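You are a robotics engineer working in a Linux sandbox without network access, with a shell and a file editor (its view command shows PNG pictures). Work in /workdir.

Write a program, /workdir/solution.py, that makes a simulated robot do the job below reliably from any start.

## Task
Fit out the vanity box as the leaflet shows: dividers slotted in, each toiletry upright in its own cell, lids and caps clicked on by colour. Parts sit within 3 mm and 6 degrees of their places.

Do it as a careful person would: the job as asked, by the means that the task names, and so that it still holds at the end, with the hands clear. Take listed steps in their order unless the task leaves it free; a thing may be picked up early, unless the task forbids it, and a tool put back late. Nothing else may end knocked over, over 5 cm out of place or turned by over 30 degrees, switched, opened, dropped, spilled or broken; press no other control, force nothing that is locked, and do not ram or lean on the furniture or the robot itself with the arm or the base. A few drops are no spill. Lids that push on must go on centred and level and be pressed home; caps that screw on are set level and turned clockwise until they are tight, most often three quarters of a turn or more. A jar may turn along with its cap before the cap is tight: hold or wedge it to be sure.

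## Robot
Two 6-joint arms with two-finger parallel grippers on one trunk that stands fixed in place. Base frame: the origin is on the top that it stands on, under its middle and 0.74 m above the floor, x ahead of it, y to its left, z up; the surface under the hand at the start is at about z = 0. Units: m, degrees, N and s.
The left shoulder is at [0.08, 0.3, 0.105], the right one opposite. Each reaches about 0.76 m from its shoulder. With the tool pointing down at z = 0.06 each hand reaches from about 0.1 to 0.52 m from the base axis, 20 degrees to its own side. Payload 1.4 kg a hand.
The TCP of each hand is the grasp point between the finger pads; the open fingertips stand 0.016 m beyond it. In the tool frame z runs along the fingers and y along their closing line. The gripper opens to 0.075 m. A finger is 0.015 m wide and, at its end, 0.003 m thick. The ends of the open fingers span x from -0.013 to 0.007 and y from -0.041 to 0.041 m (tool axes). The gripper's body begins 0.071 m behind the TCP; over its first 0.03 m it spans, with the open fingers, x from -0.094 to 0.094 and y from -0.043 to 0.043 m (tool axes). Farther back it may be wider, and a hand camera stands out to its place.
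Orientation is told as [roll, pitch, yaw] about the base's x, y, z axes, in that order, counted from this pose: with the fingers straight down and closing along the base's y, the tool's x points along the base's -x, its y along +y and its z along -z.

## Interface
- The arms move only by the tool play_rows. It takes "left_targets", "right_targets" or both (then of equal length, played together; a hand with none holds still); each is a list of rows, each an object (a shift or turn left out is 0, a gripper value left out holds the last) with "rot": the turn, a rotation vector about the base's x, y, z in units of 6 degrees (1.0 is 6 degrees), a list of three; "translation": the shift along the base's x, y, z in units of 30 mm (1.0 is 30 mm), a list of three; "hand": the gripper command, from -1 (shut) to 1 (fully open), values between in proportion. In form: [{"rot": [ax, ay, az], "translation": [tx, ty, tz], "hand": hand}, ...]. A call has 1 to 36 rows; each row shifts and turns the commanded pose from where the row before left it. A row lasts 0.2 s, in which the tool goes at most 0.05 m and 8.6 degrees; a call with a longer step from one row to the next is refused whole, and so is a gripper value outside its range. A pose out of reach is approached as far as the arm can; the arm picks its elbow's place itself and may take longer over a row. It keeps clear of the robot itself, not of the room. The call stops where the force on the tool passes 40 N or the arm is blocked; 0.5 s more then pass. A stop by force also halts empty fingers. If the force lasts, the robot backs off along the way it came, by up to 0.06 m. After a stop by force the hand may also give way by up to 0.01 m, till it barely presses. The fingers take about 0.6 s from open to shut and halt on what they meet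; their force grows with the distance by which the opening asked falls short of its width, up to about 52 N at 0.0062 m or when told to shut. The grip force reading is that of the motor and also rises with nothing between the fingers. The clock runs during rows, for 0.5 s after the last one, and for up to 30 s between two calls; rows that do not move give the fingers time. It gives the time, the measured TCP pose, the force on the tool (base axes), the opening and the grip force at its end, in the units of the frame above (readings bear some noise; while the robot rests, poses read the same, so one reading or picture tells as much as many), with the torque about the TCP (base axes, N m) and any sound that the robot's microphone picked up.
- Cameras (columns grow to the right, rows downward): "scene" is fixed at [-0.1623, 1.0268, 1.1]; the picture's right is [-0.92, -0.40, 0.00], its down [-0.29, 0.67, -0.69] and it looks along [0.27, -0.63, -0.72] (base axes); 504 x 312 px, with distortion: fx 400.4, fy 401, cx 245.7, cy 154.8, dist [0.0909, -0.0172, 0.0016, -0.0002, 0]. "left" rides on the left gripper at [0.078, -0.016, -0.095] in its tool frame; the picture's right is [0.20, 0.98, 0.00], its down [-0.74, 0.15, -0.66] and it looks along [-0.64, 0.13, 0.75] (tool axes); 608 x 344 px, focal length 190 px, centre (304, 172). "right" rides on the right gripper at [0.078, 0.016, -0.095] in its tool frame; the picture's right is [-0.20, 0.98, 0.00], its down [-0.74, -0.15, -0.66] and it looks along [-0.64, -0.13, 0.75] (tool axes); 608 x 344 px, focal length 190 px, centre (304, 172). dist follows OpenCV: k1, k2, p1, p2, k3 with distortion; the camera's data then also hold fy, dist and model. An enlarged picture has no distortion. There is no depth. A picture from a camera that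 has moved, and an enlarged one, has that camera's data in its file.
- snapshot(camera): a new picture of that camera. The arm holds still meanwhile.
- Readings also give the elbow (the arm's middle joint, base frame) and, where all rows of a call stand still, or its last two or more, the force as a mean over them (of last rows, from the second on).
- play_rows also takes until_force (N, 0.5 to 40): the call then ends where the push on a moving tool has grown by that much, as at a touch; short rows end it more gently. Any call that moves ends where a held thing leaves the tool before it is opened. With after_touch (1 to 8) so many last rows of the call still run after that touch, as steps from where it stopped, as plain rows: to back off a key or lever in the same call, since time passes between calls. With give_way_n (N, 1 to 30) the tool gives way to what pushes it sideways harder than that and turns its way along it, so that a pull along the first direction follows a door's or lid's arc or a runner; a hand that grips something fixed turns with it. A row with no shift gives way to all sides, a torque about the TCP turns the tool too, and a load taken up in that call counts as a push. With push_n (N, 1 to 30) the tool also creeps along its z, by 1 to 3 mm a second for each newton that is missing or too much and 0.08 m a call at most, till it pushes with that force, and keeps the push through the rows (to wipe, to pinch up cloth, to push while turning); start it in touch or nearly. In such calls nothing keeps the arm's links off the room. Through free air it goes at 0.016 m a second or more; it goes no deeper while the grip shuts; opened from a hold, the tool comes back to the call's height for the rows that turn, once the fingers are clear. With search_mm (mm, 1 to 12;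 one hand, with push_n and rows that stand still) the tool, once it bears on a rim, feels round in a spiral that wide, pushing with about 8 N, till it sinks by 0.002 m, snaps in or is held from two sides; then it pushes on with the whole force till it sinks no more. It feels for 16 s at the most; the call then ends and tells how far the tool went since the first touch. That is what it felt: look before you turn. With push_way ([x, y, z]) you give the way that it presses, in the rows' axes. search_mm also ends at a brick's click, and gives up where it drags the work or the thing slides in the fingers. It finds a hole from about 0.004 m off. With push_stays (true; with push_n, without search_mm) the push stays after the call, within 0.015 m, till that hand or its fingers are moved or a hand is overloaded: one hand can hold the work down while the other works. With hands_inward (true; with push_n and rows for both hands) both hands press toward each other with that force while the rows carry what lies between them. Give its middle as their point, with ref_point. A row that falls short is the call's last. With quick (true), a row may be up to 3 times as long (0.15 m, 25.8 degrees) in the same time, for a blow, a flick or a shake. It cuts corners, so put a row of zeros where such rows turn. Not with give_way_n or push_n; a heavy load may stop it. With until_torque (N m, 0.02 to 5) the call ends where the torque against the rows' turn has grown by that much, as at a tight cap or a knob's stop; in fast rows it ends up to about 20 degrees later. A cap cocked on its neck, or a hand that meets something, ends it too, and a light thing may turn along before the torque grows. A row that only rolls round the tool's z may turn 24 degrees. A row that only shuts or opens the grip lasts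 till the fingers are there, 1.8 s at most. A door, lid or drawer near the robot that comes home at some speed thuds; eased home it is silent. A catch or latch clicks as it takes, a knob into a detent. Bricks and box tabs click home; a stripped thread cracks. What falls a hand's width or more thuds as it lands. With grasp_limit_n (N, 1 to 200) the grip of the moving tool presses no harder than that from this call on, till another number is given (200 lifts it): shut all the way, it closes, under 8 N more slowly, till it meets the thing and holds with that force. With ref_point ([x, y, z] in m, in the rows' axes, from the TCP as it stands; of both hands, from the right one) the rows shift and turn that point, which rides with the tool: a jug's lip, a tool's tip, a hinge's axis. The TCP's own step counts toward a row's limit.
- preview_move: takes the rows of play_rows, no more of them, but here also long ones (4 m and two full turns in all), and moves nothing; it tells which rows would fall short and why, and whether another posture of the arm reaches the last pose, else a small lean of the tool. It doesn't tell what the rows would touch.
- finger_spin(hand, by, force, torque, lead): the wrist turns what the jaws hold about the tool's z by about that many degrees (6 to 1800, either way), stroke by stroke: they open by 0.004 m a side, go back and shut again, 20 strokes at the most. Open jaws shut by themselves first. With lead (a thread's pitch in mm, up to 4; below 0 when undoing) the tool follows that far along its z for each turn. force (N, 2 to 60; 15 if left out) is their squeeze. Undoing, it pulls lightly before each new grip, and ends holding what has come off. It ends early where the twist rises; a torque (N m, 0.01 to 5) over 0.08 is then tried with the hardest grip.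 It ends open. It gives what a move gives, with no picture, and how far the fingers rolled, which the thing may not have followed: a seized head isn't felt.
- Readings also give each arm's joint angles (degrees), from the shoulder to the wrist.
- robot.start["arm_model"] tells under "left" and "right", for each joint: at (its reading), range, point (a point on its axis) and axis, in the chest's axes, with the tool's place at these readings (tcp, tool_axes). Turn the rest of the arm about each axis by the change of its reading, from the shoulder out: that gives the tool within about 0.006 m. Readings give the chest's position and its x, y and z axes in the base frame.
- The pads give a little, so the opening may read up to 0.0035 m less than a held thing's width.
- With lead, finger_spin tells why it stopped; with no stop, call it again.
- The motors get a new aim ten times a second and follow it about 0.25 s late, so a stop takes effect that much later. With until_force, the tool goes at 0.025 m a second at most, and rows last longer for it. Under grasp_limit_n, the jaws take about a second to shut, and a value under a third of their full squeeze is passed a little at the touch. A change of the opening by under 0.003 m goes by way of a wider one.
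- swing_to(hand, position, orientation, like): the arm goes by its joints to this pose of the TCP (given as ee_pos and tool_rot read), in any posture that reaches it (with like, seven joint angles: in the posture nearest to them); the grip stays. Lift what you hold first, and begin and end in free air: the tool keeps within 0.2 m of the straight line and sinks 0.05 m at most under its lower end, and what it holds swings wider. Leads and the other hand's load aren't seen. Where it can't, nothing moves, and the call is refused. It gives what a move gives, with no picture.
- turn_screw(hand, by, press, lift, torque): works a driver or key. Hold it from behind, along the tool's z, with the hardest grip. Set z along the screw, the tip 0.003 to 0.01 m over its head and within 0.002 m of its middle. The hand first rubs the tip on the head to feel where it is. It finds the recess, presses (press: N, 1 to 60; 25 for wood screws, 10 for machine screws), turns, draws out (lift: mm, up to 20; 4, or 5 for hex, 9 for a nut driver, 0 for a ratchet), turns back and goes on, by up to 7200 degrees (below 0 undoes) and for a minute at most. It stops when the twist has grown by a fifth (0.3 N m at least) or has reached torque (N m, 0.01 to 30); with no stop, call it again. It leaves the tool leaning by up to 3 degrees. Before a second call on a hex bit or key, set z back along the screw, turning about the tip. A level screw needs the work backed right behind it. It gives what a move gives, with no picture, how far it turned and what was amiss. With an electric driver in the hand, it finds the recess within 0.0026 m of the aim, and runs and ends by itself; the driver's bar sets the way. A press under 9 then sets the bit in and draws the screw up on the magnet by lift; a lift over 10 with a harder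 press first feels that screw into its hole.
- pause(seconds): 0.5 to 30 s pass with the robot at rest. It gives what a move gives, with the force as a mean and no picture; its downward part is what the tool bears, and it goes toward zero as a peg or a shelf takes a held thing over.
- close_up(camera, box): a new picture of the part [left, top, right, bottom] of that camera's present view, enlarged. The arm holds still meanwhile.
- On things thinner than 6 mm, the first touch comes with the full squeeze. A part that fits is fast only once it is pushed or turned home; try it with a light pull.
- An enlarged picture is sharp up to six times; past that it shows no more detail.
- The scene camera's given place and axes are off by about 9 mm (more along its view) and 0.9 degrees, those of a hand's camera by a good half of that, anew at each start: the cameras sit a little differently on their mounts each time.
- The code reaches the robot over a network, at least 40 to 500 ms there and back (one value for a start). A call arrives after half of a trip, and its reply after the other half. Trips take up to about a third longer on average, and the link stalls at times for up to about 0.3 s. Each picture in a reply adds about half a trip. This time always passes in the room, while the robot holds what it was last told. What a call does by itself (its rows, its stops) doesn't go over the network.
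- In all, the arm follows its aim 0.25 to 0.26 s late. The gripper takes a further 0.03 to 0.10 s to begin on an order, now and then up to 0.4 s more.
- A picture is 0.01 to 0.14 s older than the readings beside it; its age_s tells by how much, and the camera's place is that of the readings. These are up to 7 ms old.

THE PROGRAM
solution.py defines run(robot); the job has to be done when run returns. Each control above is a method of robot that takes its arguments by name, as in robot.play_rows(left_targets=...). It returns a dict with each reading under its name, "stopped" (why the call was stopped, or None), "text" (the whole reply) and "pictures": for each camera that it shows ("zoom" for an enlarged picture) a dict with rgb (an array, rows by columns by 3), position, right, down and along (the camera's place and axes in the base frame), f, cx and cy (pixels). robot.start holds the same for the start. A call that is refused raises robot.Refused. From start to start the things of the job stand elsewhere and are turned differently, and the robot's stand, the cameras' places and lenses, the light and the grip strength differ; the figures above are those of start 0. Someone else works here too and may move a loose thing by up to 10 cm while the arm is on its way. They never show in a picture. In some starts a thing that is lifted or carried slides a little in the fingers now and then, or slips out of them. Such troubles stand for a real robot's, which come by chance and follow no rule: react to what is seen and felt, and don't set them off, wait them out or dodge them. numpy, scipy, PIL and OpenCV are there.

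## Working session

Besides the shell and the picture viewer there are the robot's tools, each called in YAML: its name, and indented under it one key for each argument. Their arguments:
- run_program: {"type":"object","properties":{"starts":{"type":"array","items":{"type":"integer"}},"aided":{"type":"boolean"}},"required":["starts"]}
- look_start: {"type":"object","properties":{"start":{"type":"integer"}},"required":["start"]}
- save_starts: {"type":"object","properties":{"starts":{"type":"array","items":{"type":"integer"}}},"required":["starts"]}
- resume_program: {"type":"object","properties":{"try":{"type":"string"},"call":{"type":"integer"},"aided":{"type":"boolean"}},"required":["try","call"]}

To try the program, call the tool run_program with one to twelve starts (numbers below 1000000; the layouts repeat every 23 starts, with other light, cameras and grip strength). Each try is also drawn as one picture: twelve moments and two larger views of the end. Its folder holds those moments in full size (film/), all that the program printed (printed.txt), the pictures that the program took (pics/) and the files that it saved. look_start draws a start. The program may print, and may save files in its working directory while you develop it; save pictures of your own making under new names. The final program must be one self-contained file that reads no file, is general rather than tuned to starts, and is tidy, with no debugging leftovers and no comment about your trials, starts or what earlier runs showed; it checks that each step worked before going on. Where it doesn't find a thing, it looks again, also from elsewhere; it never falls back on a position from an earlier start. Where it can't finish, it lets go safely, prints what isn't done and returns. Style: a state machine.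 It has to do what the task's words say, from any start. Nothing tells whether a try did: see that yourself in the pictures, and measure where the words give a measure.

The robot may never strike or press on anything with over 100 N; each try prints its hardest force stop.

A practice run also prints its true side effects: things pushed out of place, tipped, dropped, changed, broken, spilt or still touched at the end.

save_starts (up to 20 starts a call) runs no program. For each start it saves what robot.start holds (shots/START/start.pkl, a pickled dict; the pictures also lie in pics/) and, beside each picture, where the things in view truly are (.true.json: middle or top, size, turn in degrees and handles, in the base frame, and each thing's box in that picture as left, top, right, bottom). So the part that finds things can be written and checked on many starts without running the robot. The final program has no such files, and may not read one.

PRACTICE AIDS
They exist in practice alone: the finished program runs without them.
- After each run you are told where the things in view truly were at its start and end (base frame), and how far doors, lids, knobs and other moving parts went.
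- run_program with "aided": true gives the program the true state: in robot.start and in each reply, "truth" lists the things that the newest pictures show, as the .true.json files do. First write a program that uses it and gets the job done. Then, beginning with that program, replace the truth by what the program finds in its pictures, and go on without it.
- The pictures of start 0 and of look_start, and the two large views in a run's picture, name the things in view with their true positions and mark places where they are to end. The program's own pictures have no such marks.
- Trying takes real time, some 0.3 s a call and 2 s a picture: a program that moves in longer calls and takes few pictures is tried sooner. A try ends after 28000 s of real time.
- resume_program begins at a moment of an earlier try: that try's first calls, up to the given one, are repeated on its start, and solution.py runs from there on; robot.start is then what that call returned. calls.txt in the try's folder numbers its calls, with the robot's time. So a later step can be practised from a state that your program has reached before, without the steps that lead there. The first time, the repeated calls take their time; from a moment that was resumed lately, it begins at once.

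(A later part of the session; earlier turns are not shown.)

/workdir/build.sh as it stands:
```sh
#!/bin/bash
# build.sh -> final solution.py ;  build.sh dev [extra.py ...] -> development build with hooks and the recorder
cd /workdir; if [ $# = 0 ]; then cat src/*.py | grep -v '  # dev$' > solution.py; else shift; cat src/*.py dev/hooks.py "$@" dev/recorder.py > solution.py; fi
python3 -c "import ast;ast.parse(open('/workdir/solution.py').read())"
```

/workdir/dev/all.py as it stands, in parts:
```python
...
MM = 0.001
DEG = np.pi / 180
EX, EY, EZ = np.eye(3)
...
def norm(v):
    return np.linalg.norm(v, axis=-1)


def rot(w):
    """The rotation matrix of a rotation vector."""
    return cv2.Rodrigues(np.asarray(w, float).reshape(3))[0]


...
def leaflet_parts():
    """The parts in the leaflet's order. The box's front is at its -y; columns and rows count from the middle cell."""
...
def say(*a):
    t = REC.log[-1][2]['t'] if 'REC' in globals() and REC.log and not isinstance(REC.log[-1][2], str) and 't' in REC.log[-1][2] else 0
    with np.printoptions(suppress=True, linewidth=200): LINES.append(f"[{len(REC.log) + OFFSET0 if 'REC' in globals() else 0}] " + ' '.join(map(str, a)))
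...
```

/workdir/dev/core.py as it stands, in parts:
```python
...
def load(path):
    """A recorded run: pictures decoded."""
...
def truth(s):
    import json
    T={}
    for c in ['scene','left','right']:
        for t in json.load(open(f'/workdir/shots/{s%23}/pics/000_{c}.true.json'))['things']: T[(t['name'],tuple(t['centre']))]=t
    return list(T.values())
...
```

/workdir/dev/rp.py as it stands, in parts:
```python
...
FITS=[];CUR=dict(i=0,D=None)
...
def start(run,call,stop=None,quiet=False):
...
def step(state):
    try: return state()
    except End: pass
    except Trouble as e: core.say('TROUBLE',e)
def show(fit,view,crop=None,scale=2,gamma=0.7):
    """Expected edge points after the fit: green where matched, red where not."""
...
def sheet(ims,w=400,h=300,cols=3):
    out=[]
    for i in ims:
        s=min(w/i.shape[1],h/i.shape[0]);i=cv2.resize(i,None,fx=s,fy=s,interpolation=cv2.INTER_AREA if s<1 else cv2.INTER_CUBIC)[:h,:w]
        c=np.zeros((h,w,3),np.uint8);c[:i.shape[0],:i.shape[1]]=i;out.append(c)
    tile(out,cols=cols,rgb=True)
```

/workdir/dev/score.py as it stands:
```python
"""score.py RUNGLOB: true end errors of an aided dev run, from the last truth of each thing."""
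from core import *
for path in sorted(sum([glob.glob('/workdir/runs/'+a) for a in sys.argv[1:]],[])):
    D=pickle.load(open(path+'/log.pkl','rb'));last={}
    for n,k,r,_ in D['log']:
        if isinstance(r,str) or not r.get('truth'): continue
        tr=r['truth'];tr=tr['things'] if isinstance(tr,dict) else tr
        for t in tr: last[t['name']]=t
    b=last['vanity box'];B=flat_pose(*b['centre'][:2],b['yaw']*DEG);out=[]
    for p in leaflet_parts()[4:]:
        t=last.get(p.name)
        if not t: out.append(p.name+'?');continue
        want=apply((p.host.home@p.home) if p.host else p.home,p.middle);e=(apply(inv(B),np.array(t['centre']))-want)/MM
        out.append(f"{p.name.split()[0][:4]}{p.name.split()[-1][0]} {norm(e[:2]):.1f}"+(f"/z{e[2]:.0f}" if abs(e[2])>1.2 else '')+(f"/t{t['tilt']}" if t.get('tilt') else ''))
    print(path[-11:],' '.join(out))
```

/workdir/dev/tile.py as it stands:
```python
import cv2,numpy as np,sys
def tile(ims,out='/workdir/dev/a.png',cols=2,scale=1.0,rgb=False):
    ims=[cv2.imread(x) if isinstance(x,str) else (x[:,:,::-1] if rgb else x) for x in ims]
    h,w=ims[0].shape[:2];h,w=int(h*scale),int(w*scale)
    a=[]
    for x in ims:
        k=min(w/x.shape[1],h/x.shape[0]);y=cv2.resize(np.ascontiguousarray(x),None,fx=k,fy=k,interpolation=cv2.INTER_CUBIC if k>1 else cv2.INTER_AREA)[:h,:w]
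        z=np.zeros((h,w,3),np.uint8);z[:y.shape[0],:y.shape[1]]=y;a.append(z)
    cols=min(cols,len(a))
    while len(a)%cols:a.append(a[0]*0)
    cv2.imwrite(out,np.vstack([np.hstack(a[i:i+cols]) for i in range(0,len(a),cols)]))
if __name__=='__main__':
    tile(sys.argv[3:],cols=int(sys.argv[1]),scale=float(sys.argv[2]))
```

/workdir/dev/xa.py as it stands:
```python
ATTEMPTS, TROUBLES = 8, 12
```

```bash
cd /workdir/dev && python3 - <<'E'
from core import *
import collections
S=collections.defaultdict(list)
for s in range(23):
    try:
        for t in truth(s):
            if 'carton' in t['name'] or 'pot' in t['name'] or 'talc' in t['name']: S[t['name']].append((tuple(t['size']),t.get('tilt'),tuple(t['foot_top_z'])))
    except Exception as e: print(s,e)
for k,v in S.items(): print(k,collections.Counter(v).most_common(3))
E
for s in 71 72 73 74 77; do echo "--- $s"; awk '/\] henna carton/{f=1} f{print} /check (True|False)/{if(f){f=0}}' ../runs/037_start$s/say.txt | grep -E "henna|held|line up|check (T|F)|inspect|second" | tail -7| cut -c1-170; done
```

```text
talc tin [(((0.045, 0.045, 0.102), 0, (0.0, 0.102)), 13), (((0.045, 0.045, 0.102), 0, (0.008, 0.11)), 7), (((0.045, 0.045, 0.102), 90, (-0.003, 0.048)), 2)]
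sandal soap carton [(((0.05, 0.043, 0.066), 0, (0.008, 0.074)), 13), (((0.05, 0.043, 0.066), 0, (0.0, 0.066)), 6), (((0.05, 0.043, 0.066), 14, (0.0, 0.075)), 1)]
henna carton [(((0.05, 0.043, 0.076), 0, (0.008, 0.084)), 10), (((0.05, 0.043, 0.076), 0, (0.0, 0.076)), 9), (((0.05, 0.043, 0.076), 90, (0.0, 0.043)), 2)]
cold cream pot [(((0.047, 0.047, 0.055), 0, (0.0, 0.055)), 12), (((0.047, 0.047, 0.055), 0, (0.008, 0.063)), 9), (((0.047, 0.047, 0.055), 13, (-0.001, 0.064)), 2)]
balm pot [(((0.043, 0.043, 0.055), 0, (0.0, 0.055)), 13), (((0.043, 0.043, 0.055), 0, (0.008, 0.063)), 8), (((0.043, 0.043, 0.055), 90, (-0.009, 0.052)), 1)]
face clay pot [(((0.045, 0.045, 0.055), 0, (0.0, 0.055)), 11), (((0.045, 0.045, 0.055), 0, (0.008, 0.063)), 8), (((0.045, 0.045, 0.055), 15, (-0.001, 0.065)), 1)]
--- 71
      drift r [-0.4 -1.3 -1.4 -0.5  0.3  0.1] henna carton z-1.0 q3 60
[673] line up 39 [-0.4 -0.9 -0.2 -0.2  0.3  0.1]
      drift r [-0.6 -1.  -1.6 -0.3  0.   0. ] henna carton z-1.0 q3 65
      drift r [-0.8 -1.4 -1.  -0.4  0.1  0. ] henna carton z-1.0 q3 69
[679] line up 1 [-0.3  0.   0.  -0.1 -0.1  0.5]
[687] inspect ['0.78/1588']
[687] check True [-1.1  0.4 -0.4  0.2 -0.1  0.3] TRUE [-0.8 -2.7 -0. ]
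--- 72
      drift r [ 1.3  0.1  0.3 -0.1 -0.1 -0.1] henna carton z-1.0 q3 61
[598] line up 39 [ 0.  -0.1  0.9  0.3 -0.2  0. ]
      drift r [ 1.1 -0.2  0.7 -0.2 -0.  -0.1] henna carton z-1.0 q3 64
      drift r [ 0.9 -0.5 -0.3 -0.2 -0.  -0.1] henna carton z-1.0 q3 70
[605] line up 1 [-0.1  0.1 -1.3  0.  -0.2  0. ]
[613] inspect ['0.75/1878']
[613] check True [-1.1 -0.4 -0.2 -0.2  0.1 -0.3] TRUE [-0.4  2.5  0. ]
--- 73
      drift r [-2.5 -1.2 -5.6 -0.2  1.2  0.4] henna carton z-1.0 q3 47
[655] line up 39 [-0.2 -0.  -2.   0.2  0.  -0.1]
      drift r [-2.1 -1.  -5.5 -0.2  1.2  0.4] henna carton z-1.0 q3 51
      drift r [-2.  -0.9 -5.2 -0.1  1.1  0.4] henna carton z-1.0 q3 58
[665] line up 1 [ 0.1 -0.1  0.3 -0.2 -0.5  0.4]
[673] inspect ['0.83/1407']
[673] check True [-1.6 -0.1 -0.5  0.   0.   0.3] TRUE [-1.  -2.2  0. ]
--- 74
      drift l [-1.1 -0.7 -1.1 -0.1  0.2 -0.1] henna carton z-1.0 q3 89
[757] line up 39 [ 0.4 -0.4  0.3  0.  -0.1  0.2]
      drift l [-0.9 -1.   1.2 -0.2  0.2  0. ] henna carton z-1.0 q3 92
      drift l [-0.4 -1.4  0.1 -0.3  0.   0. ] henna carton z-1.0 q3 96
[764] line up 1 [-0.4  0.3 -0.9  0.7  0.   0. ]
[772] inspect ['0.72/1543']
[772] check True [-0.8  0.4 -0.2 -0.2  0.2  0.4] TRUE [1.2 1.3 0. ]
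--- 77
      drift r [-0.2 -0.1 -0.7 -0.1  0.1  0.1] henna carton z-1.0 q3 63
[633] line up 39 [ 0.4 -0.1  2.3 -0.  -0.1  0.2]
      drift r [ 0.5 -0.2 -0.9 -0.1  0.1 -0.1] henna carton z-1.0 q3 67
      drift r [-0.7 -0.4 -2.5 -0.1  0.  -0.1] henna carton z-1.0 q3 73
[640] line up 1 [ 0.3 -0.3  0.4  0.3 -0.4 -0.4]
[648] inspect ['0.86/1828']
[648] check True [-1.2 -0.3 -0.2 -0.1  0.  -0.6] TRUE [ 0.  -1.3  0. ]
```

```bash
cd /workdir/dev && cat v2.py rp.py; grep -v drift ../runs/037_start72/say.txt | awk '/\] henna carton/{f=1} f{print} /check (True|False)/{if(f){f=0}}' | cut -c1-170; sed -n 588,614p ../runs/037_start72/calls.txt | grep -E "close|snap"
```

```text
from rp import *
D=load(sys.argv[1]);off=D.get('offset',0)
sheet([np.uint8(255*(list(D['log'][int(c)-1-off][2]['pictures'].values())[0]['rgb']/255)**.75) for c in sys.argv[2:]],540,306,2)
"""Replays the pictures of a recorded run from a checkpoint; motions are skipped. FITS collects every fit."""
from core import *
import core
class R: log=[]
FITS=[];CUR=dict(i=0,D=None)
class End(BaseException): pass
def advance(link,to_picture=True):
    D=CUR['D'];off=D.get('offset',0)
    while True:
        if CUR['i']-off>=len(D['log']) or CUR['i']>=CUR['stop']: raise End
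        n,k,r,_=D['log'][CUR['i']-off]
        if n in('snapshot','close_up') and not to_picture: break
        CUR['i']+=1
        if isinstance(r,str) or n=='preview_move': continue
        link.reading.update(r)
        if n in('snapshot','close_up'): break
    for a in link.arms:
        if a.held: a.held.T=a.hand@a.hold
    return k,r
def look(self,points=None):
    k,r=advance(self.link);assert k['camera']==self.side,(CUR['i'],k,self.side)
    s=Shot(list(r["pictures"].values())[0],self,None if points is None else norm(points.mean(0)-(self.hand@self.mount)[:3,3]));s.call=CUR['i'];return s
def moved(arm):
    try: advance(arm.link,False)
    except End: pass
Arm.look=look
for n in('send','draw','settle','follow','glide','press','relax','open_to','play'): setattr(Arm,n,lambda s,*a,**k:moved(s))
Rig.go=lambda s,arm,*a,**k:moved(arm)
Rig.hover=lambda s,arm,*a,**k:moved(arm)
Rig.descend=lambda s,arm,*a,**k:moved(arm) or 0
Rig.withdraw=lambda s,arm,*a,**k:moved(arm)
Rig.viewpoint=lambda s,arm,*a,**k:(arm.posture,0)
_init=Fit.__init__
def init(s,views,world,free,marks=(),stages=((1,7),(0,5),(0,2.5))):
    s.before={m:m.T for m in free};_init(s,views,world,free,marks,stages)
    s.after={m:m.T for m in list(free)+list(views)+list(world)};s.call=CUR['i'];s.free,s.marks,s.stages=free,marks,stages;FITS.append(s)
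Fit.__init__=init
_cache={}
def start(run,call,stop=None,quiet=False):
    if run not in _cache: _cache[run]=load(run)
    D=CUR['D']=_cache[run];CUR['i']=call
    later=sorted(c for c in D['states'] if c>call);CUR['stop']=stop or (later[0] if later else 10**9)
    core.REC=R;core.checkpoint=lambda j,s:None;core.say=(lambda *a:None) if quiet else lambda *a:print(f"[{CUR['i']}]",*a)
    class Rob:
        class Refused(Exception): pass
    FITS.clear()
    return restore(Rob(),pickle.loads(D['states'][call]))
def step(state):
    try: return state()
    except End: pass
    except Trouble as e: core.say('TROUBLE',e)
def show(fit,view,crop=None,scale=2,gamma=0.7):
    """Expected edge points after the fit: green where matched, red where not."""
    for m,T in fit.after.items(): m.T=T
    im=cv2.resize(np.uint8(255*(view.rgb/255)**gamma),None,fx=scale,fy=scale,interpolation=cv2.INTER_CUBIC);allu=[]
    for t in fit.things:
        P,uv,ac,pa,_=expected_edges(view,t,view.hiders+fit.world)
        if not len(uv): continue
        off,mer=seen_edges(view,uv,ac,pa,3);good=(mer*(np.abs(off)<1.1)).max(1)/0.3
        for u,g in zip(uv,np.minimum(good,1)): cv2.circle(im,tuple(np.int32(np.round(((u+0.5)*scale-0.5)*16))),16,(int(255*(1-g)),int(255*g),0),-1,cv2.LINE_AA,4)
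        allu+=list(uv)
    if crop and allu:
        lo=np.maximum(np.min(allu,0)-crop,0)*scale;hi=(np.max(allu,0)+crop)*scale;im=im[int(lo[1]):int(hi[1]),int(lo[0]):int(hi[0])]
    return im
def sheet(ims,w=400,h=300,cols=3):
    out=[]
    for i in ims:
        s=min(w/i.shape[1],h/i.shape[0]);i=cv2.resize(i,None,fx=s,fy=s,interpolation=cv2.INTER_AREA if s<1 else cv2.INTER_CUBIC)[:h,:w]
        c=np.zeros((h,w,3),np.uint8);c[:i.shape[0],:i.shape[1]]=i;out.append(c)
    tile(out,cols=cols,rgb=True)
[576] henna carton right final [5.2 0.8 1.9] lean 16 [-0. -3. 67.]
[581] recognise ['0.80/1185/0.46/t0', '0.12/1188/0.50/t84', '0.28/1250/0.56/t86', '0.19/708/0.52/t93', '0.80/1179/0.56/t0', '0.26/788/0.41/t71', '0.85/1185/0.46/t0', '0.1
[581] ink [0.2197 0.0138] [12 12]
[581] off plan [-0.9  0.7 -0.3  0.4 -0.4  0.1]
[581] == grasp t=791
[585] grasp miss [-0.   0.1 -1.1  0.6  0.5 -0. ] opening 68
[586] width -1.0
[588] == carry t=799
[590] == stand_in t=804
[593] register 0.81/1652 [ 0.2 -1.4  0.1  0.1  0.  -0.1]
[595] register 0.89/1969 [-0.8 -0.  -0.5  0.1 -0.   0.1]
[596] held ['0.73/2359'] [ 0.4 -1.  -0.3  0.7  0.1 -0.5]
[598] line up 39 [ 0.  -0.1  0.9  0.3 -0.2  0. ]
[603] register 0.74/1513 [-0.   0.7  0.4  0.1 -0.1  0.1]
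[605] line up 1 [-0.1  0.1 -1.3  0.  -0.2  0. ]
[605] == release t=816
[608] == check t=819
[610] register 0.84/1868 [-1.2  0.2  0.5  0.1 -0.1  0. ]
[612] register 0.92/1883 [ 0.9 -0.9 -2.2 -0.2  0.2 -0. ]
[613] inspect ['0.75/1878']
[613] check True [-1.1 -0.4 -0.2 -0.2  0.1 -0.3] TRUE [-0.4  2.5  0. ]
593 807.7 s close_up
594 808.0 s close_up
595 808.1 s close_up
596 808.5 s close_up
603 813.8 s close_up
610 819.8 s close_up
611 820.2 s close_up
612 820.3 s close_up
613 820.6 s close_up
```

```bash
cd /workdir/dev && cat > z2.py <<'E'
from rp import *
job,st=start('037_start72',590);step(st)
f=[f for f in FITS if job.part in f.free][-1]
ims=[show(f,v,25,3) for v in f.views]
job,st=start('037_start72',608);step(st)
f=FITS[-1]
ims+=[show(f,v,25,3) for v in f.views]
sheet(ims,560,480,2)
E
python3 z2.py
```

```text
[593] register 0.79/1633 [ 0.3 -1.4  0.1  0.1  0.1 -0.1]
[595] register 0.89/1954 [-0.8 -0.  -0.5  0.1 -0.   0.1]
[596] held ['0.74/2365'] [ 0.4 -1.  -0.3  0.7  0.1 -0.5]
[602] line up 39 [ -0.7   0.  -36.    0.    0.   -0.1]
[603] register 0.76/1526 [-0.1  0.7  0.4  0.1 -0.1  0.1]
[605] line up 1 [-0.5  1.3  2.9  0.2 -0.1  0.1]
[610] register 0.84/1868 [-1.2  0.2  0.5  0.1 -0.1  0. ]
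[612] register 0.92/1883 [ 0.9 -0.9 -2.2 -0.2  0.2 -0. ]
[613] inspect ['0.75/1878']
[613] check True [-1.1 -0.4 -0.2 -0.2  0.1 -0.3] TRUE [-0.4  2.5  0. ]
```

View /workdir/dev/a.png

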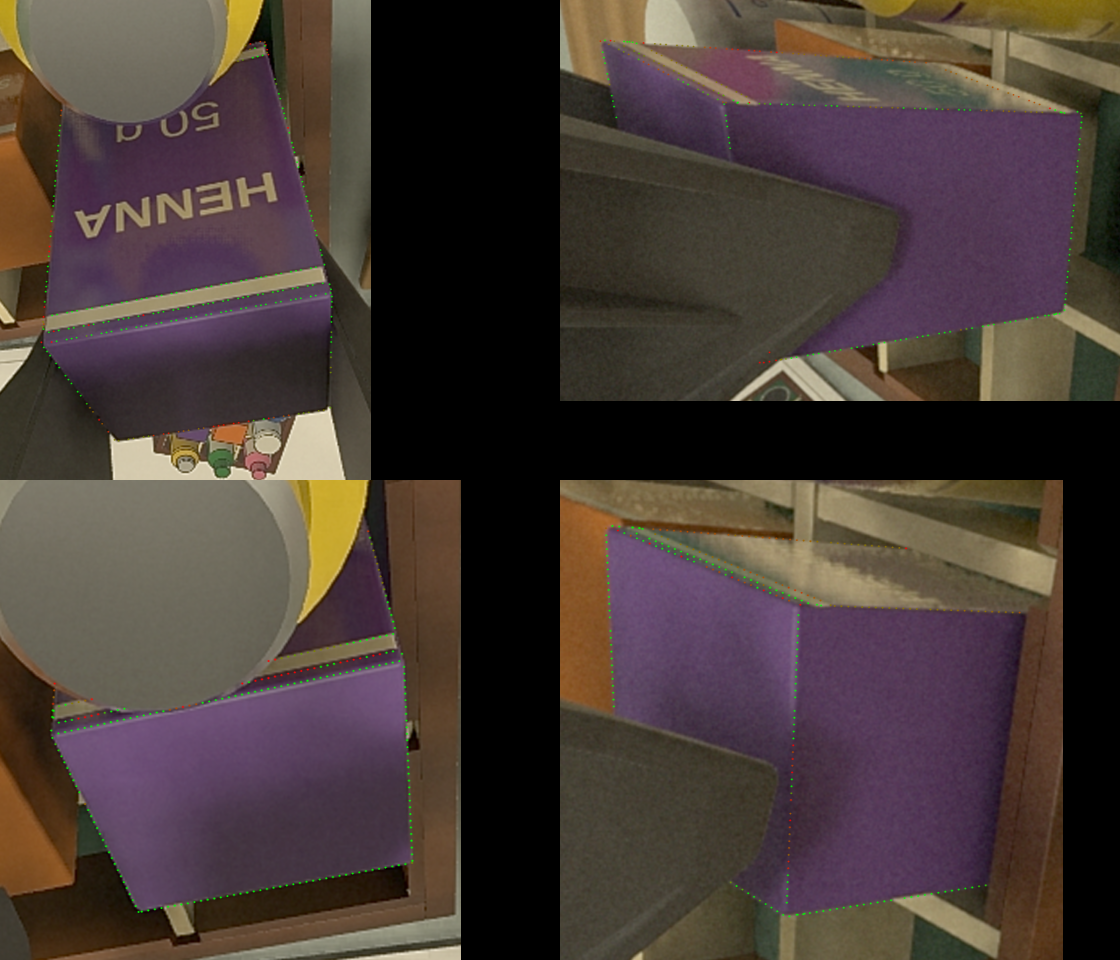

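```bash
cd /workdir/dev && cat > z1.py <<'E'
from core import *
import re,collections
res=collections.defaultdict(list);homes={p.name:p.home for p in leaflet_parts()}
for path in sorted(glob.glob('/workdir/runs/037_start*')):
    D=pickle.load(open(path+'/log.pkl','rb'));yaw=None
    for n,k,r,_ in D['log']:
        if isinstance(r,str) or not r.get('truth'): continue
        tr=r['truth'];tr=tr['things'] if isinstance(tr,dict) else tr
        for t in tr:
            if t['name']=='vanity box': yaw=t['yaw'];b=t
    last={}
    for l in open(path+'/say.txt'):
        m=re.match(r'\[\d+\] review (.*) (True|False) \[(.*?)\] TRUE \[(.*?)\]',l)
        if m: last[m[1]]=np.array(m[3].split(),float)[:2],(rot(yaw*DEG*EZ)@np.array(m[4].split(),float))[:2],(rot(yaw*DEG*EZ)@homes[m[1]][:3,3])[:2]/MM
    A=np.vstack([[[1,0,-p[1]*DEG],[0,1,p[0]*DEG]] for e,t,p in last.values()]);d=np.concatenate([t-e for e,t,p in last.values()])
    x=np.clip(np.linalg.lstsq(A,d,rcond=None)[0],-.5,.5);c=(A@x).reshape(-1,2)
    print(path[-7:],x.round(2))
    for (k,(e,t,p)),cc in zip(last.items(),c): res[k].append(np.r_[e,t-cc])
np.set_printoptions(suppress=True,precision=1,linewidth=200)
for k,v in res.items():
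    v=np.array(v);d=v[:,2:]-v[:,:2]
    print(k.ljust(20),'true',v[:,2:].mean(0),v[:,2:].std(0),'max',norm(v[:,2:]).max().round(1),'true-seen',d.mean(0),d.std(0))
print(np.array(res['henna carton']))
E
python3 z1.py
```

```text
start70 [0.5  0.34 0.28]
start71 [-0.05  0.04 -0.45]
start72 [-0.46 -0.27  0.34]
start73 [-0.06  0.23  0.02]
start74 [-0.36  0.2   0.24]
start75 [ 0.38  0.06 -0.46]
start76 [0.41 0.06 0.02]
start77 [0.3  0.21 0.03]
rose water bottle    true [ 0.  -0.1] [0.8 0.7] max 1.6 true-seen [-0.1 -0.2] [0.3 0.2]
hair oil bottle      true [-0.3 -0.1] [0.4 0.6] max 1.3 true-seen [ 0.1 -0.2] [0.3 0.3]
talc tin             true [ 0.7 -0.1] [0.7 0.6] max 2.0 true-seen [0.4 0. ] [0.4 0.4]
cotton bud tub       true [0.1 0.2] [0.8 0.7] max 1.4 true-seen [ 0.2 -0. ] [0.3 0.2]
sandal soap carton   true [-0.3  0. ] [0.3 0.6] max 1.0 true-seen [0.  0.2] [0.2 0.4]
henna carton         true [-1.1  0.2] [0.6 0.6] max 2.3 true-seen [-0.3  0.2] [0.4 0.4]
cold cream pot       true [-0.2  0.3] [0.5 0.5] max 1.2 true-seen [-0.1 -0. ] [0.3 0.3]
balm pot             true [-0.   0.1] [0.5 0.3] max 1.2 true-seen [-0.2  0. ] [0.6 0.3]
face clay pot        true [0.4 0. ] [0.4 0.4] max 0.9 true-seen [ 0.1 -0.1] [0.3 0.5]
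[[-0.7  0.2 -0.6  0.6]
 [-1.3  0.2 -1.1  0.8]
 [-0.7  0.  -1.6 -0.3]
 [-1.5  0.2 -2.2  0.7]
 [-0.7  0.6 -1.   0.6]
 [ 0.5 -1.7 -0.2 -0.9]
 [-1.2  0.9 -0.9  0.4]
 [-1.  -0.5 -1.6 -0.3]]
```

```bash
cd /workdir && ./build.sh dev dev/xa.py && diff -rq src src_037; du -sh runs; df -h /workdir | tail -1
```

```text
7.0G	runs
/dev/vda        252G  8.6G   73G  11% /
```

run_program:
  starts: [78,79,80,81,82,83,84,85]
  aided: true

```text
start 78: the program ran to its end; ended at 1544 s after 1002 calls; force stops 0; side effects: none; picture: runs/038_start78/film.png
truly, at the start (base frame, m): vanity box middle [0.287, 0.043, 0.023], turned -92.0 degrees; long divider middle [0.187, 0.346, 0.025], turned -97.0 degrees; short divider middle [0.286, 0.334, 0.025], turned -97.0 degrees; long divider middle [0.237, 0.34, 0.025], turned -97.0 degrees; short divider middle [0.336, 0.329, 0.025], turned -97.0 degrees; rose water bottle middle [0.501, 0.516, 0.021], turned 170.0 degrees; hair oil bottle middle [0.377, 0.334, 0.055], turned 173.0 degrees; talc tin middle [0.373, 0.215, 0.059], turned 120.0 degrees; cotton bud tub middle [0.459, 0.084, 0.04], turned 88.0 degrees; sandal soap carton middle [0.418, -0.143, 0.041], turned -165.0 degrees; henna carton middle [0.577, -0.289, 0.022], turned -94.0 degrees; cold cream pot middle [0.452, -0.354, 0.036], turned -14.0 degrees; balm pot middle [0.482, -0.429, 0.028], turned -75.0 degrees; face clay pot middle [0.33, -0.432, 0.028], turned -40.0 degrees; rose water cap middle [0.289, -0.336, 0.018], turned -166.0 degrees; hair oil cap middle [0.298, -0.265, 0.018], turned -90.0 degrees
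truly, at the end (base frame, m): vanity box middle [0.287, 0.043, 0.023], turned -92.0 degrees; long divider middle [0.315, 0.041, 0.027], turned 88.0 degrees; short divider middle [0.288, 0.074, 0.027], turned 177.0 degrees; long divider middle [0.258, 0.044, 0.027], turned 87.0 degrees; short divider middle [0.285, 0.012, 0.027], turned 178.0 degrees; rose water bottle middle [0.347, 0.104, 0.052], turned 0.0 degrees; hair oil bottle middle [0.344, 0.04, 0.057], turned 81.0 degrees; talc tin middle [0.341, -0.024, 0.061], turned 57.0 degrees; cotton bud tub middle [0.289, 0.106, 0.05], turned -150.0 degrees; sandal soap carton middle [0.286, 0.043, 0.043], turned 88.0 degrees; henna carton middle [0.284, -0.021, 0.048], turned -93.0 degrees; cold cream pot middle [0.233, 0.108, 0.038], turned 171.0 degrees; balm pot middle [0.23, 0.045, 0.038], turned 149.0 degrees; face clay pot middle [0.227, -0.017, 0.038], turned 41.0 degrees; rose water cap middle [0.347, 0.104, 0.092], turned -178.0 degrees; hair oil cap middle [0.344, 0.04, 0.102], turned 172.0 degrees
The vanity box is fitted out.
calls 1002 pics 242 real 2405 cpu 246 MB 460

start 79: the program ran to its end; ended at 1558 s after 1174 calls; force stops 0; side effects: none; picture: runs/038_start79/film.png
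truly, at the start (base frame, m): vanity box middle [0.323, 0.181, 0.023], turned 27.0 degrees; long divider middle [0.208, 0.479, 0.025], turned -86.0 degrees; short divider middle [0.308, 0.485, 0.025], turned -86.0 degrees; long divider middle [0.258, 0.482, 0.025], turned -86.0 degrees; short divider middle [0.358, 0.488, 0.025], turned -86.0 degrees; rose water bottle middle [0.404, 0.521, 0.05], turned -105.0 degrees; hair oil bottle middle [0.333, 0.705, 0.021], turned 3.0 degrees; sandal soap carton middle [0.36, -0.183, 0.041], turned -161.0 degrees; henna carton middle [0.641, -0.14, 0.038], turned 131.0 degrees; cold cream pot middle [0.304, -0.371, 0.028], turned 69.0 degrees; balm pot middle [0.371, -0.278, 0.036], turned -28.0 degrees; face clay pot middle [0.093, -0.103, 0.028], turned -68.0 degrees; rose water cap middle [0.285, -0.24, 0.018], turned -107.0 degrees; hair oil cap middle [0.298, -0.165, 0.018], turned -90.0 degrees; cold cream lid middle [0.179, -0.075, 0.013], turned -14.0 degrees; balm lid middle [0.223, -0.187, 0.015], turned -1.0 degrees
truly, at the end (base frame, m): vanity box middle [0.323, 0.181, 0.023], turned 27.0 degrees; long divider middle [0.309, 0.207, 0.027], turned -153.0 degrees; short divider middle [0.295, 0.167, 0.027], turned 117.0 degrees; long divider middle [0.335, 0.156, 0.027], turned -153.0 degrees; short divider middle [0.351, 0.196, 0.027], turned 117.0 degrees; rose water bottle middle [0.241, 0.204, 0.052], turned -32.0 degrees; hair oil bottle middle [0.297, 0.232, 0.057], turned 135.0 degrees; talc tin middle [0.353, 0.261, 0.061], turned -129.0 degrees; cotton bud tub middle [0.266, 0.152, 0.05], turned 95.0 degrees; sandal soap carton middle [0.323, 0.181, 0.043], turned -154.0 degrees; henna carton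 middle [0.378, 0.21, 0.048], turned -153.0 degrees; cold cream pot middle [0.292, 0.103, 0.038], turned 125.0 degrees; balm pot middle [0.349, 0.131, 0.038], turned 72.0 degrees; face clay pot middle [0.406, 0.16, 0.038], turned -81.0 degrees; rose water cap middle [0.241, 0.204, 0.092], turned 17.0 degrees; hair oil cap middle [0.297, 0.232, 0.102], turned -51.0 degrees
slot_in, long divider: it sticks in its slots
approach, hair oil cap: no clear way
approach, face clay pot: no clear way
The vanity box is fitted out.
calls 1174 pics 277 real 2516 cpu 322 MB 449

start 80: the program ran to its end; ended at 1401 s after 963 calls; force stops 0; side effects: none; picture: runs/038_start80/film.png
truly, at the start (base frame, m): vanity box middle [0.366, 0.055, 0.023], turned 178.0 degrees; long divider middle [0.203, 0.35, 0.025], turned -93.0 degrees; short divider middle [0.303, 0.345, 0.025], turned -93.0 degrees; long divider middle [0.253, 0.348, 0.025], turned -93.0 degrees; short divider middle [0.353, 0.343, 0.025], turned -93.0 degrees; rose water bottle middle [0.394, 0.47, 0.05], turned -74.0 degrees; hair oil bottle middle [0.395, 0.304, 0.055], turned -104.0 degrees; talc tin middle [0.324, 0.178, 0.051], turned -21.0 degrees; cotton bud tub middle [0.429, -0.108, 0.04], turned -30.0 degrees; sandal soap carton middle [0.522, -0.267, 0.038], turned 145.0 degrees; henna carton middle [0.356, -0.453, 0.038], turned 65.0 degrees; cold cream pot middle [0.361, -0.314, 0.036], turned -5.0 degrees; balm pot middle [0.108, 0.029, 0.028], turned -132.0 degrees; face clay pot middle [0.239, -0.495, 0.028], turned 116.0 degrees; rose water cap middle [0.283, -0.33, 0.018], turned 160.0 degrees; hair oil cap middle [0.278, -0.264, 0.018], turned 152.0 degrees
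truly, at the end (base frame, m): vanity box middle [0.366, 0.055, 0.023], turned 178.0 degrees; long divider middle [0.364, 0.026, 0.027], turned 178.0 degrees; short divider middle [0.397, 0.053, 0.027], turned 88.0 degrees; long divider middle [0.367, 0.083, 0.027], turned 178.0 degrees; short divider middle [0.335, 0.056, 0.027], turned 88.0 degrees; rose water bottle middle [0.427, -0.005, 0.052], turned -146.0 degrees; hair oil bottle middle [0.363, -0.002, 0.057], turned -10.0 degrees; talc tin middle [0.3, 0.0, 0.061], turned 52.0 degrees; cotton bud tub middle [0.429, 0.052, 0.05], turned -1.0 degrees; sandal soap carton middle [0.365, 0.055, 0.043], turned 179.0 degrees; henna carton middle [0.303, 0.057, 0.048], turned 178.0 degrees; cold cream pot middle [0.431, 0.108, 0.038], turned -14.0 degrees; balm pot middle [0.368, 0.111, 0.038], turned 8.0 degrees; face clay pot middle [0.306, 0.114, 0.038], turned -80.0 degrees; rose water cap middle [0.427, -0.005, 0.092], turned 110.0 degrees; hair oil cap middle [0.363, -0.002, 0.102], turned 168.0 degrees
grasp, cold cream pot: the fingers do not get round it
The vanity box is fitted out.
calls 963 pics 242 real 2135 cpu 226 MB 451

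start 81: the program ran to its end; ended at 1516 s after 1085 calls; force stops 0; side effects: none; picture: runs/038_start81/film.png
truly, at the start (base frame, m): vanity box middle [0.362, 0.118, 0.023], turned -162.0 degrees; long divider middle [0.195, 0.436, 0.025], turned -87.0 degrees; short divider middle [0.295, 0.441, 0.025], turned -87.0 degrees; long divider middle [0.245, 0.438, 0.025], turned -87.0 degrees; short divider middle [0.345, 0.443, 0.025], turned -87.0 degrees; rose water bottle middle [0.382, 0.571, 0.05], turned 103.0 degrees; hair oil bottle middle [0.467, 0.506, 0.055], turned -62.0 degrees; talc tin middle [0.254, 0.25, 0.022], turned -12.0 degrees; sandal soap carton middle [0.491, -0.181, 0.041], turned 171.0 degrees; henna carton middle [0.533, -0.303, 0.042], turned -51.0 degrees; cold cream pot middle [0.309, -0.057, 0.036], turned -25.0 degrees; balm pot middle [0.543, -0.394, 0.028], turned 51.0 degrees; face clay pot middle [0.425, -0.256, 0.036], turned -70.0 degrees; rose water cap middle [0.326, -0.356, 0.01], turned 76.0 degrees; hair oil cap middle [0.279, -0.155, 0.018], turned -27.0 degrees; cold cream lid middle [0.111, -0.036, 0.007], turned 113.0 degrees
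truly, at the end (base frame, m): vanity box middle [0.362, 0.118, 0.023], turned -162.0 degrees; long divider middle [0.371, 0.091, 0.027], turned -162.0 degrees; short divider middle [0.392, 0.127, 0.027], turned 107.0 degrees; long divider middle [0.354, 0.145, 0.027], turned -162.0 degrees; short divider middle [0.332, 0.108, 0.027], turned 108.0 degrees; rose water bottle middle [0.44, 0.083, 0.052], turned 19.0 degrees; hair oil bottle middle [0.379, 0.064, 0.057], turned -130.0 degrees; talc tin middle [0.32, 0.045, 0.061], turned -140.0 degrees; cotton bud tub middle [0.423, 0.137, 0.05], turned 52.0 degrees; sandal soap carton middle [0.362, 0.117, 0.043], turned -162.0 degrees; henna carton middle [0.302, 0.099, 0.048], turned 18.0 degrees; cold cream pot middle [0.404, 0.192, 0.038], turned -157.0 degrees; balm pot middle [0.344, 0.172, 0.038], turned -64.0 degrees; face clay pot middle [0.285, 0.153, 0.038], turned 9.0 degrees; rose water cap middle [0.44, 0.083, 0.092], turned 111.0 degrees; hair oil cap middle [0.379, 0.064, 0.102], turned 153.0 degrees
calibrate, the table: no clear way
approach, hair oil cap: no clear way
grasp, henna carton: the fingers do not get round it
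The vanity box is fitted out.
calls 1085 pics 254 real 2430 cpu 330 MB 473

start 82: the program ran to its end; ended at 1353 s after 968 calls; force stops 0; side effects: none; picture: runs/038_start82/film.png
truly, at the start (base frame, m): vanity box middle [0.337, -0.043, 0.023], turned -88.0 degrees; long divider middle [0.213, 0.235, 0.025], turned -90.0 degrees; short divider middle [0.313, 0.235, 0.025], turned -90.0 degrees; long divider middle [0.263, 0.235, 0.025], turned -90.0 degrees; short divider middle [0.363, 0.235, 0.025], turned -90.0 degrees; rose water bottle middle [0.629, 0.281, 0.042], turned 177.0 degrees; hair oil bottle middle [0.471, 0.429, 0.047], turned -21.0 degrees; talc tin middle [0.561, 0.241, 0.051], turned 14.0 degrees; cotton bud tub middle [0.28, -0.19, 0.041], turned -168.0 degrees; sandal soap carton middle [0.431, -0.357, 0.041], turned -179.0 degrees; henna carton middle [0.61, -0.311, 0.038], turned 40.0 degrees; balm pot middle [0.112, 0.001, 0.028], turned -26.0 degrees; face clay pot middle [0.648, -0.423, 0.028], turned -99.0 degrees; rose water cap middle [0.287, -0.463, 0.018], turned -39.0 degrees; hair oil cap middle [0.308, -0.339, 0.018], turned 129.0 degrees; cold cream lid middle [0.17, -0.077, 0.007], turned -41.0 degrees
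truly, at the end (base frame, m): vanity box middle [0.337, -0.043, 0.023], turned -88.0 degrees; long divider middle [0.365, -0.042, 0.027], turned -88.0 degrees; short divider middle [0.336, -0.012, 0.027], turned 1.0 degrees; long divider middle [0.309, -0.044, 0.027], turned -88.0 degrees; short divider middle [0.338, -0.075, 0.027], turned 2.0 degrees; rose water bottle middle [0.393, 0.02, 0.052], turned 122.0 degrees; hair oil bottle middle [0.394, -0.042, 0.057], turned -93.0 degrees; talc tin middle [0.397, -0.104, 0.061], turned -66.0 degrees; cotton bud tub middle [0.336, 0.021, 0.05], turned 121.0 degrees; sandal soap carton middle [0.336, -0.043, 0.043], turned -89.0 degrees; henna carton middle [0.338, -0.106, 0.048], turned 91.0 degrees; cold cream pot middle [0.278, 0.017, 0.038], turned -106.0 degrees; balm pot middle [0.279, -0.044, 0.038], turned -124.0 degrees; face clay pot middle [0.283, -0.107, 0.038], turned -40.0 degrees; rose water cap middle [0.393, 0.02, 0.092], turned 60.0 degrees; hair oil cap middle [0.394, -0.042, 0.102], turned 158.0 degrees
The vanity box is fitted out.
calls 968 pics 242 real 2095 cpu 239 MB 440

start 83: the program ran to its end; ended at 1360 s after 919 calls; force stops 0; side effects: none; picture: runs/038_start83/film.png
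truly, at the start (base frame, m): vanity box middle [0.347, -0.164, 0.023], turned 175.0 degrees; long divider middle [0.201, 0.147, 0.025], turned -91.0 degrees; short divider middle [0.301, 0.145, 0.025], turned -91.0 degrees; long divider middle [0.251, 0.146, 0.025], turned -91.0 degrees; short divider middle [0.351, 0.144, 0.025], turned -91.0 degrees; rose water bottle middle [0.644, 0.18, 0.042], turned -97.0 degrees; hair oil bottle middle [0.326, -0.022, 0.047], turned 89.0 degrees; talc tin middle [0.161, -0.096, 0.051], turned -105.0 degrees; cotton bud tub middle [0.461, -0.345, 0.048], turned 32.0 degrees; sandal soap carton middle [0.488, -0.585, 0.041], turned 24.0 degrees; henna carton middle [0.558, -0.385, 0.038], turned -60.0 degrees; cold cream pot middle [0.412, -0.62, 0.032], turned 87.0 degrees; balm pot middle [0.148, -0.268, 0.028], turned 105.0 degrees; face clay pot middle [0.225, -0.538, 0.036], turned -129.0 degrees; rose water cap middle [0.366, -0.694, 0.01], turned 166.0 degrees; hair oil cap middle [0.335, -0.483, 0.018], turned 95.0 degrees
truly, at the end (base frame, m): vanity box middle [0.347, -0.164, 0.023], turned 175.0 degrees; long divider middle [0.345, -0.193, 0.027], turned 175.0 degrees; short divider middle [0.379, -0.167, 0.027], turned -95.0 degrees; long divider middle [0.349, -0.136, 0.027], turned 175.0 degrees; short divider middle [0.315, -0.162, 0.027], turned -95.0 degrees; rose water bottle middle [0.406, -0.228, 0.052], turned 15.0 degrees; hair oil bottle middle [0.342, -0.221, 0.057], turned -8.0 degrees; talc tin middle [0.28, -0.215, 0.061], turned -177.0 degrees; cotton bud tub middle [0.41, -0.169, 0.05], turned 77.0 degrees; sandal soap carton middle [0.347, -0.164, 0.043], turned 175.0 degrees; henna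 carton middle [0.284, -0.161, 0.048], turned -5.0 degrees; cold cream pot middle [0.414, -0.113, 0.038], turned 140.0 degrees; balm pot middle [0.352, -0.107, 0.038], turned -114.0 degrees; face clay pot middle [0.288, -0.103, 0.038], turned -50.0 degrees; rose water cap middle [0.406, -0.228, 0.092], turned -109.0 degrees; hair oil cap middle [0.342, -0.221, 0.102], turned 69.0 degrees
The vanity box is fitted out.
calls 919 pics 238 real 2096 cpu 254 MB 455

start 84: the program ran to its end; ended at 1355 s after 959 calls; force stops 0; side effects: none; picture: runs/038_start84/film.png
truly, at the start (base frame, m): vanity box middle [0.312, -0.202, 0.023], turned -166.0 degrees; long divider middle [0.156, 0.094, 0.025], turned -86.0 degrees; short divider middle [0.256, 0.1, 0.025], turned -86.0 degrees; long divider middle [0.206, 0.097, 0.025], turned -86.0 degrees; short divider middle [0.306, 0.103, 0.025], turned -86.0 degrees; rose water bottle middle [0.429, 0.169, 0.05], turned 47.0 degrees; hair oil bottle middle [0.039, 0.104, 0.021], turned -93.0 degrees; talc tin middle [0.273, -0.031, 0.059], turned -147.0 degrees; cotton bud tub middle [0.508, -0.486, 0.022], turned -97.0 degrees; sandal soap carton middle [0.262, -0.731, 0.033], turned -96.0 degrees; henna carton middle [0.328, -0.58, 0.046], turned -84.0 degrees; cold cream pot middle [0.037, -0.479, 0.028], turned -126.0 degrees; balm pot middle [0.475, -0.597, 0.031], turned 172.0 degrees; face clay pot middle [0.341, -0.398, 0.036], turned -163.0 degrees; rose water cap middle [0.269, -0.599, 0.018], turned -168.0 degrees; hair oil cap middle [0.306, -0.46, 0.018], turned -47.0 degrees
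truly, at the end (base frame, m): vanity box middle [0.312, -0.202, 0.023], turned -166.0 degrees; long divider middle [0.319, -0.229, 0.027], turned -166.0 degrees; short divider middle [0.343, -0.194, 0.027], turned -76.0 degrees; long divider middle [0.305, -0.174, 0.027], turned -166.0 degrees; short divider middle [0.282, -0.209, 0.027], turned -76.0 degrees; rose water bottle middle [0.386, -0.242, 0.052], turned -43.0 degrees; hair oil bottle middle [0.326, -0.257, 0.057], turned 94.0 degrees; talc tin middle [0.265, -0.272, 0.061], turned 176.0 degrees; cotton bud tub middle [0.373, -0.186, 0.05], turned 102.0 degrees; sandal soap carton middle [0.312, -0.202, 0.043], turned 14.0 degrees; henna carton middle [0.251, -0.216, 0.048], turned 15.0 degrees; cold cream pot middle [0.361, -0.132, 0.038], turned 58.0 degrees; balm pot middle [0.299, -0.147, 0.038], turned 143.0 degrees; face clay pot middle [0.238, -0.162, 0.038], turned 97.0 degrees; rose water cap middle [0.386, -0.242, 0.092], turned 108.0 degrees; hair oil cap middle [0.326, -0.257, 0.102], turned -8.0 degrees
The vanity box is fitted out.
calls 959 pics 239 real 2142 cpu 225 MB 481

start 85: the program ran to its end; ended at 1962 s after 1136 calls; force stops 0; side effects: none; picture: runs/038_start85/film.png
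truly, at the start (base frame, m): vanity box middle [0.315, 0.206, 0.023], turned -95.0 degrees; long divider middle [0.163, 0.485, 0.025], turned -90.0 degrees; short divider middle [0.263, 0.485, 0.025], turned -90.0 degrees; long divider middle [0.213, 0.485, 0.025], turned -90.0 degrees; short divider middle [0.313, 0.485, 0.025], turned -90.0 degrees; rose water bottle middle [0.351, 0.393, 0.05], turned -92.0 degrees; hair oil bottle middle [0.073, 0.488, 0.047], turned -119.0 degrees; talc tin middle [0.589, 0.465, 0.051], turned -84.0 degrees; cotton bud tub middle [0.101, 0.039, 0.04], turned 92.0 degrees; sandal soap carton middle [0.432, -0.335, 0.033], turned 179.0 degrees; henna carton middle [0.37, 0.043, 0.042], turned -95.0 degrees; cold cream pot middle [0.135, -0.214, 0.036], turned -126.0 degrees; balm pot middle [0.079, -0.074, 0.028], turned 136.0 degrees; face clay pot middle [0.508, -0.222, 0.028], turned 60.0 degrees; cold cream lid middle [0.175, -0.025, 0.015], turned -90.0 degrees; balm lid middle [0.175, -0.115, 0.015], turned -90.0 degrees
truly, at the end (base frame, m): vanity box middle [0.346, 0.241, 0.023], turned -90.0 degrees; long divider middle [0.375, 0.241, 0.027], turned 90.0 degrees; short divider middle [0.346, 0.273, 0.027], turned -180.0 degrees; short divider middle [0.347, 0.21, 0.027], turned -180.0 degrees; rose water bottle middle [0.403, 0.305, 0.052], turned -130.0 degrees; hair oil bottle middle [0.402, 0.241, 0.057], turned 51.0 degrees; talc tin middle [0.404, 0.178, 0.061], turned -178.0 degrees; cotton bud tub middle [0.345, 0.304, 0.05], turned -58.0 degrees; sandal soap carton middle [0.346, 0.242, 0.043], turned -90.0 degrees; henna carton middle [0.345, 0.179, 0.048], turned -89.0 degrees; cold cream pot middle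 [0.288, 0.304, 0.038], turned 43.0 degrees; rose water cap middle [0.403, 0.305, 0.092], turned 73.0 degrees; hair oil cap middle [0.402, 0.241, 0.102], turned -67.0 degrees; cold cream lid middle [0.288, 0.304, 0.064], turned -105.0 degrees; balm lid middle [0.289, 0.242, 0.064], turned -102.0 degrees; face clay lid middle [0.29, 0.179, 0.064], turned 12.0 degrees
slot_in, short divider: the box is not where it was
slot_in, short divider: the box is not where it was
approach, rose water cap: no clear way
approach, rose water cap: no clear way
The vanity box is fitted out.
calls 1136 pics 271 real 2835 cpu 310 MB 496
```

```bash
cd /workdir/dev; python3 score.py '038*'; python3 y5.py '038*'; grep -E "TROUBLE|second look|SHORT" ../runs/038*/say.txt | cut -c9-200
```

```text
038_start78 roseb 0.8 hairb 1.0 talct 2.2 hairc 1.0 rosec 0.8 cottt 0.2 sandc 1.0 hennc 1.3 coldp 0.8 balmp 0.0 facep 1.3 coldl 300.4/z-48 balml 272.2/z-56 face clay lid?
038_start79 roseb 0.8 hairb 0.2 talct 0.7 hairc 0.2 rosec 0.8 cottt 1.0 sandc 0.0 hennc 1.2 coldp 1.6 balmp 0.8 facep 1.5 coldl 210.1/z-50/t18 balml 341.3/z-48 face clay lid?
038_start80 roseb 0.8 hairb 1.0 talct 1.1 hairc 1.0 rosec 0.8 cottt 0.8 sandc 1.0 hennc 0.2 coldp 1.8 balmp 1.0 facep 1.0 cold cream lid? balm lid? face clay lid?
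038_start81 roseb 0.5 hairb 0.6 talct 0.7 hairc 0.6 rosec 0.5 cottt 1.2 sandc 1.0 hennc 0.5 coldp 0.4 balmp 0.4 facep 0.6 coldl 371.3/z-56 balm lid? face clay lid?
038_start82 roseb 2.3 hairb 1.0 talct 0.8 hairc 1.0 rosec 2.3 cottt 1.6 sandc 1.0 hennc 1.2 coldp 1.0 balmp 1.4 facep 1.2 coldl 143.7/z-56 balm lid? face clay lid?
038_start83 roseb 2.1 hairb 0.2 talct 0.8 hairc 0.2 rosec 2.1 cottt 0.5 sandc 0.0 hennc 2.5 coldp 0.8 balmp 0.2 facep 1.8 cold cream lid? balm lid? face clay lid?
038_start84 roseb 0.9 hairb 0.4 talct 0.6 hairc 0.4 rosec 0.9 cottt 0.8 sandc 0.0 hennc 1.2 coldp 1.7 balmp 0.8 facep 0.9 coldl 358.2/z-48 balm lid? face clay lid?
038_start85 roseb 1.0 hairb 1.0 talct 1.0 hairc 1.0 rosec 1.0 cottt 1.0 sandc 1.0 hennc 1.4 coldp 1.0 balmp 1.4 facep 1.4 coldl 1.0 balml 373.8/z-48 facel 483.5/z-56
038_start78
   103 -> 104 grasp long divider | hair oil bottle [2. 0. 0.] tilt 0 open
   103 -> 104 grasp long divider | talc tin [2. 0. 0.] tilt 0 open
038_start79
038_start80
   257 -> 258 slot_in short divider | rose water bottle [0. 2. 0.] tilt 0 
   257 -> 258 slot_in short divider | hair oil bottle [0. 2. 0.] tilt 0 
   257 -> 258 slot_in short divider | talc tin [-2.  2. -1.] tilt 48 
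038_start81
038_start82
038_start83
038_start84
038_start85
   317 -> 318 grasp short divider | vanity box [-3.  0. 31.] tilt 2 
   319 -> 320 carry short divider | vanity box [ 3. -3. 21.] tilt 4 
   325 -> 326 recover short divider | vanity box [ 1.  0. 49.] tilt 4 
   327 -> 328 seek_box short divider | vanity box [ 0.  0. -2.] tilt 5 
   332 -> 333 carry short divider | vanity box [ -6.  42. -54.] tilt 5 
   334 -> 335 slot_in short divider | vanity box [ 0.  0. -2.] tilt 6 
   338 -> 339 recover short divider | vanity box [ 1.  0. 48.] tilt 6 
   340 -> 341 seek_box short divider | vanity box [ 34.  -3. -85.] tilt 0 
038_start79/say.txt:[183] TROUBLE it sticks in its slots
038_start79/say.txt:[473] TROUBLE no clear way
038_start79/say.txt:[823] TROUBLE no clear way
038_start79/say.txt:[1109] second look henna carton True [ 2.6  0.8 -1.2 -0.2  0.1  0.3] TRUE [1.4 0.9 0. ]
038_start80/say.txt:[641] TROUBLE the fingers do not get round it
038_start80/say.txt:[963] second look henna carton True [-0.6 -0.2 -0.9  0.1 -0.2  0.6] TRUE [ 0.   0.2 -0. ]
038_start81/say.txt:[45] TROUBLE no clear way
038_start81/say.txt:[418] TROUBLE no clear way
038_start81/say.txt:[697] TROUBLE the fingers do not get round it
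038_start85/say.txt:[323] TROUBLE the box is not where it was
038_start85/say.txt:[336] TROUBLE the box is not where it was
038_start85/say.txt:[551] TROUBLE no clear way
038_start85/say.txt:[551] TROUBLE no clear way
038_start85/say.txt:[1136] second look hair oil bottle True [-1.4 -0.8 -0.4 -0.   0.2 -0. ] TRUE [ 0. -1. -4.]
```

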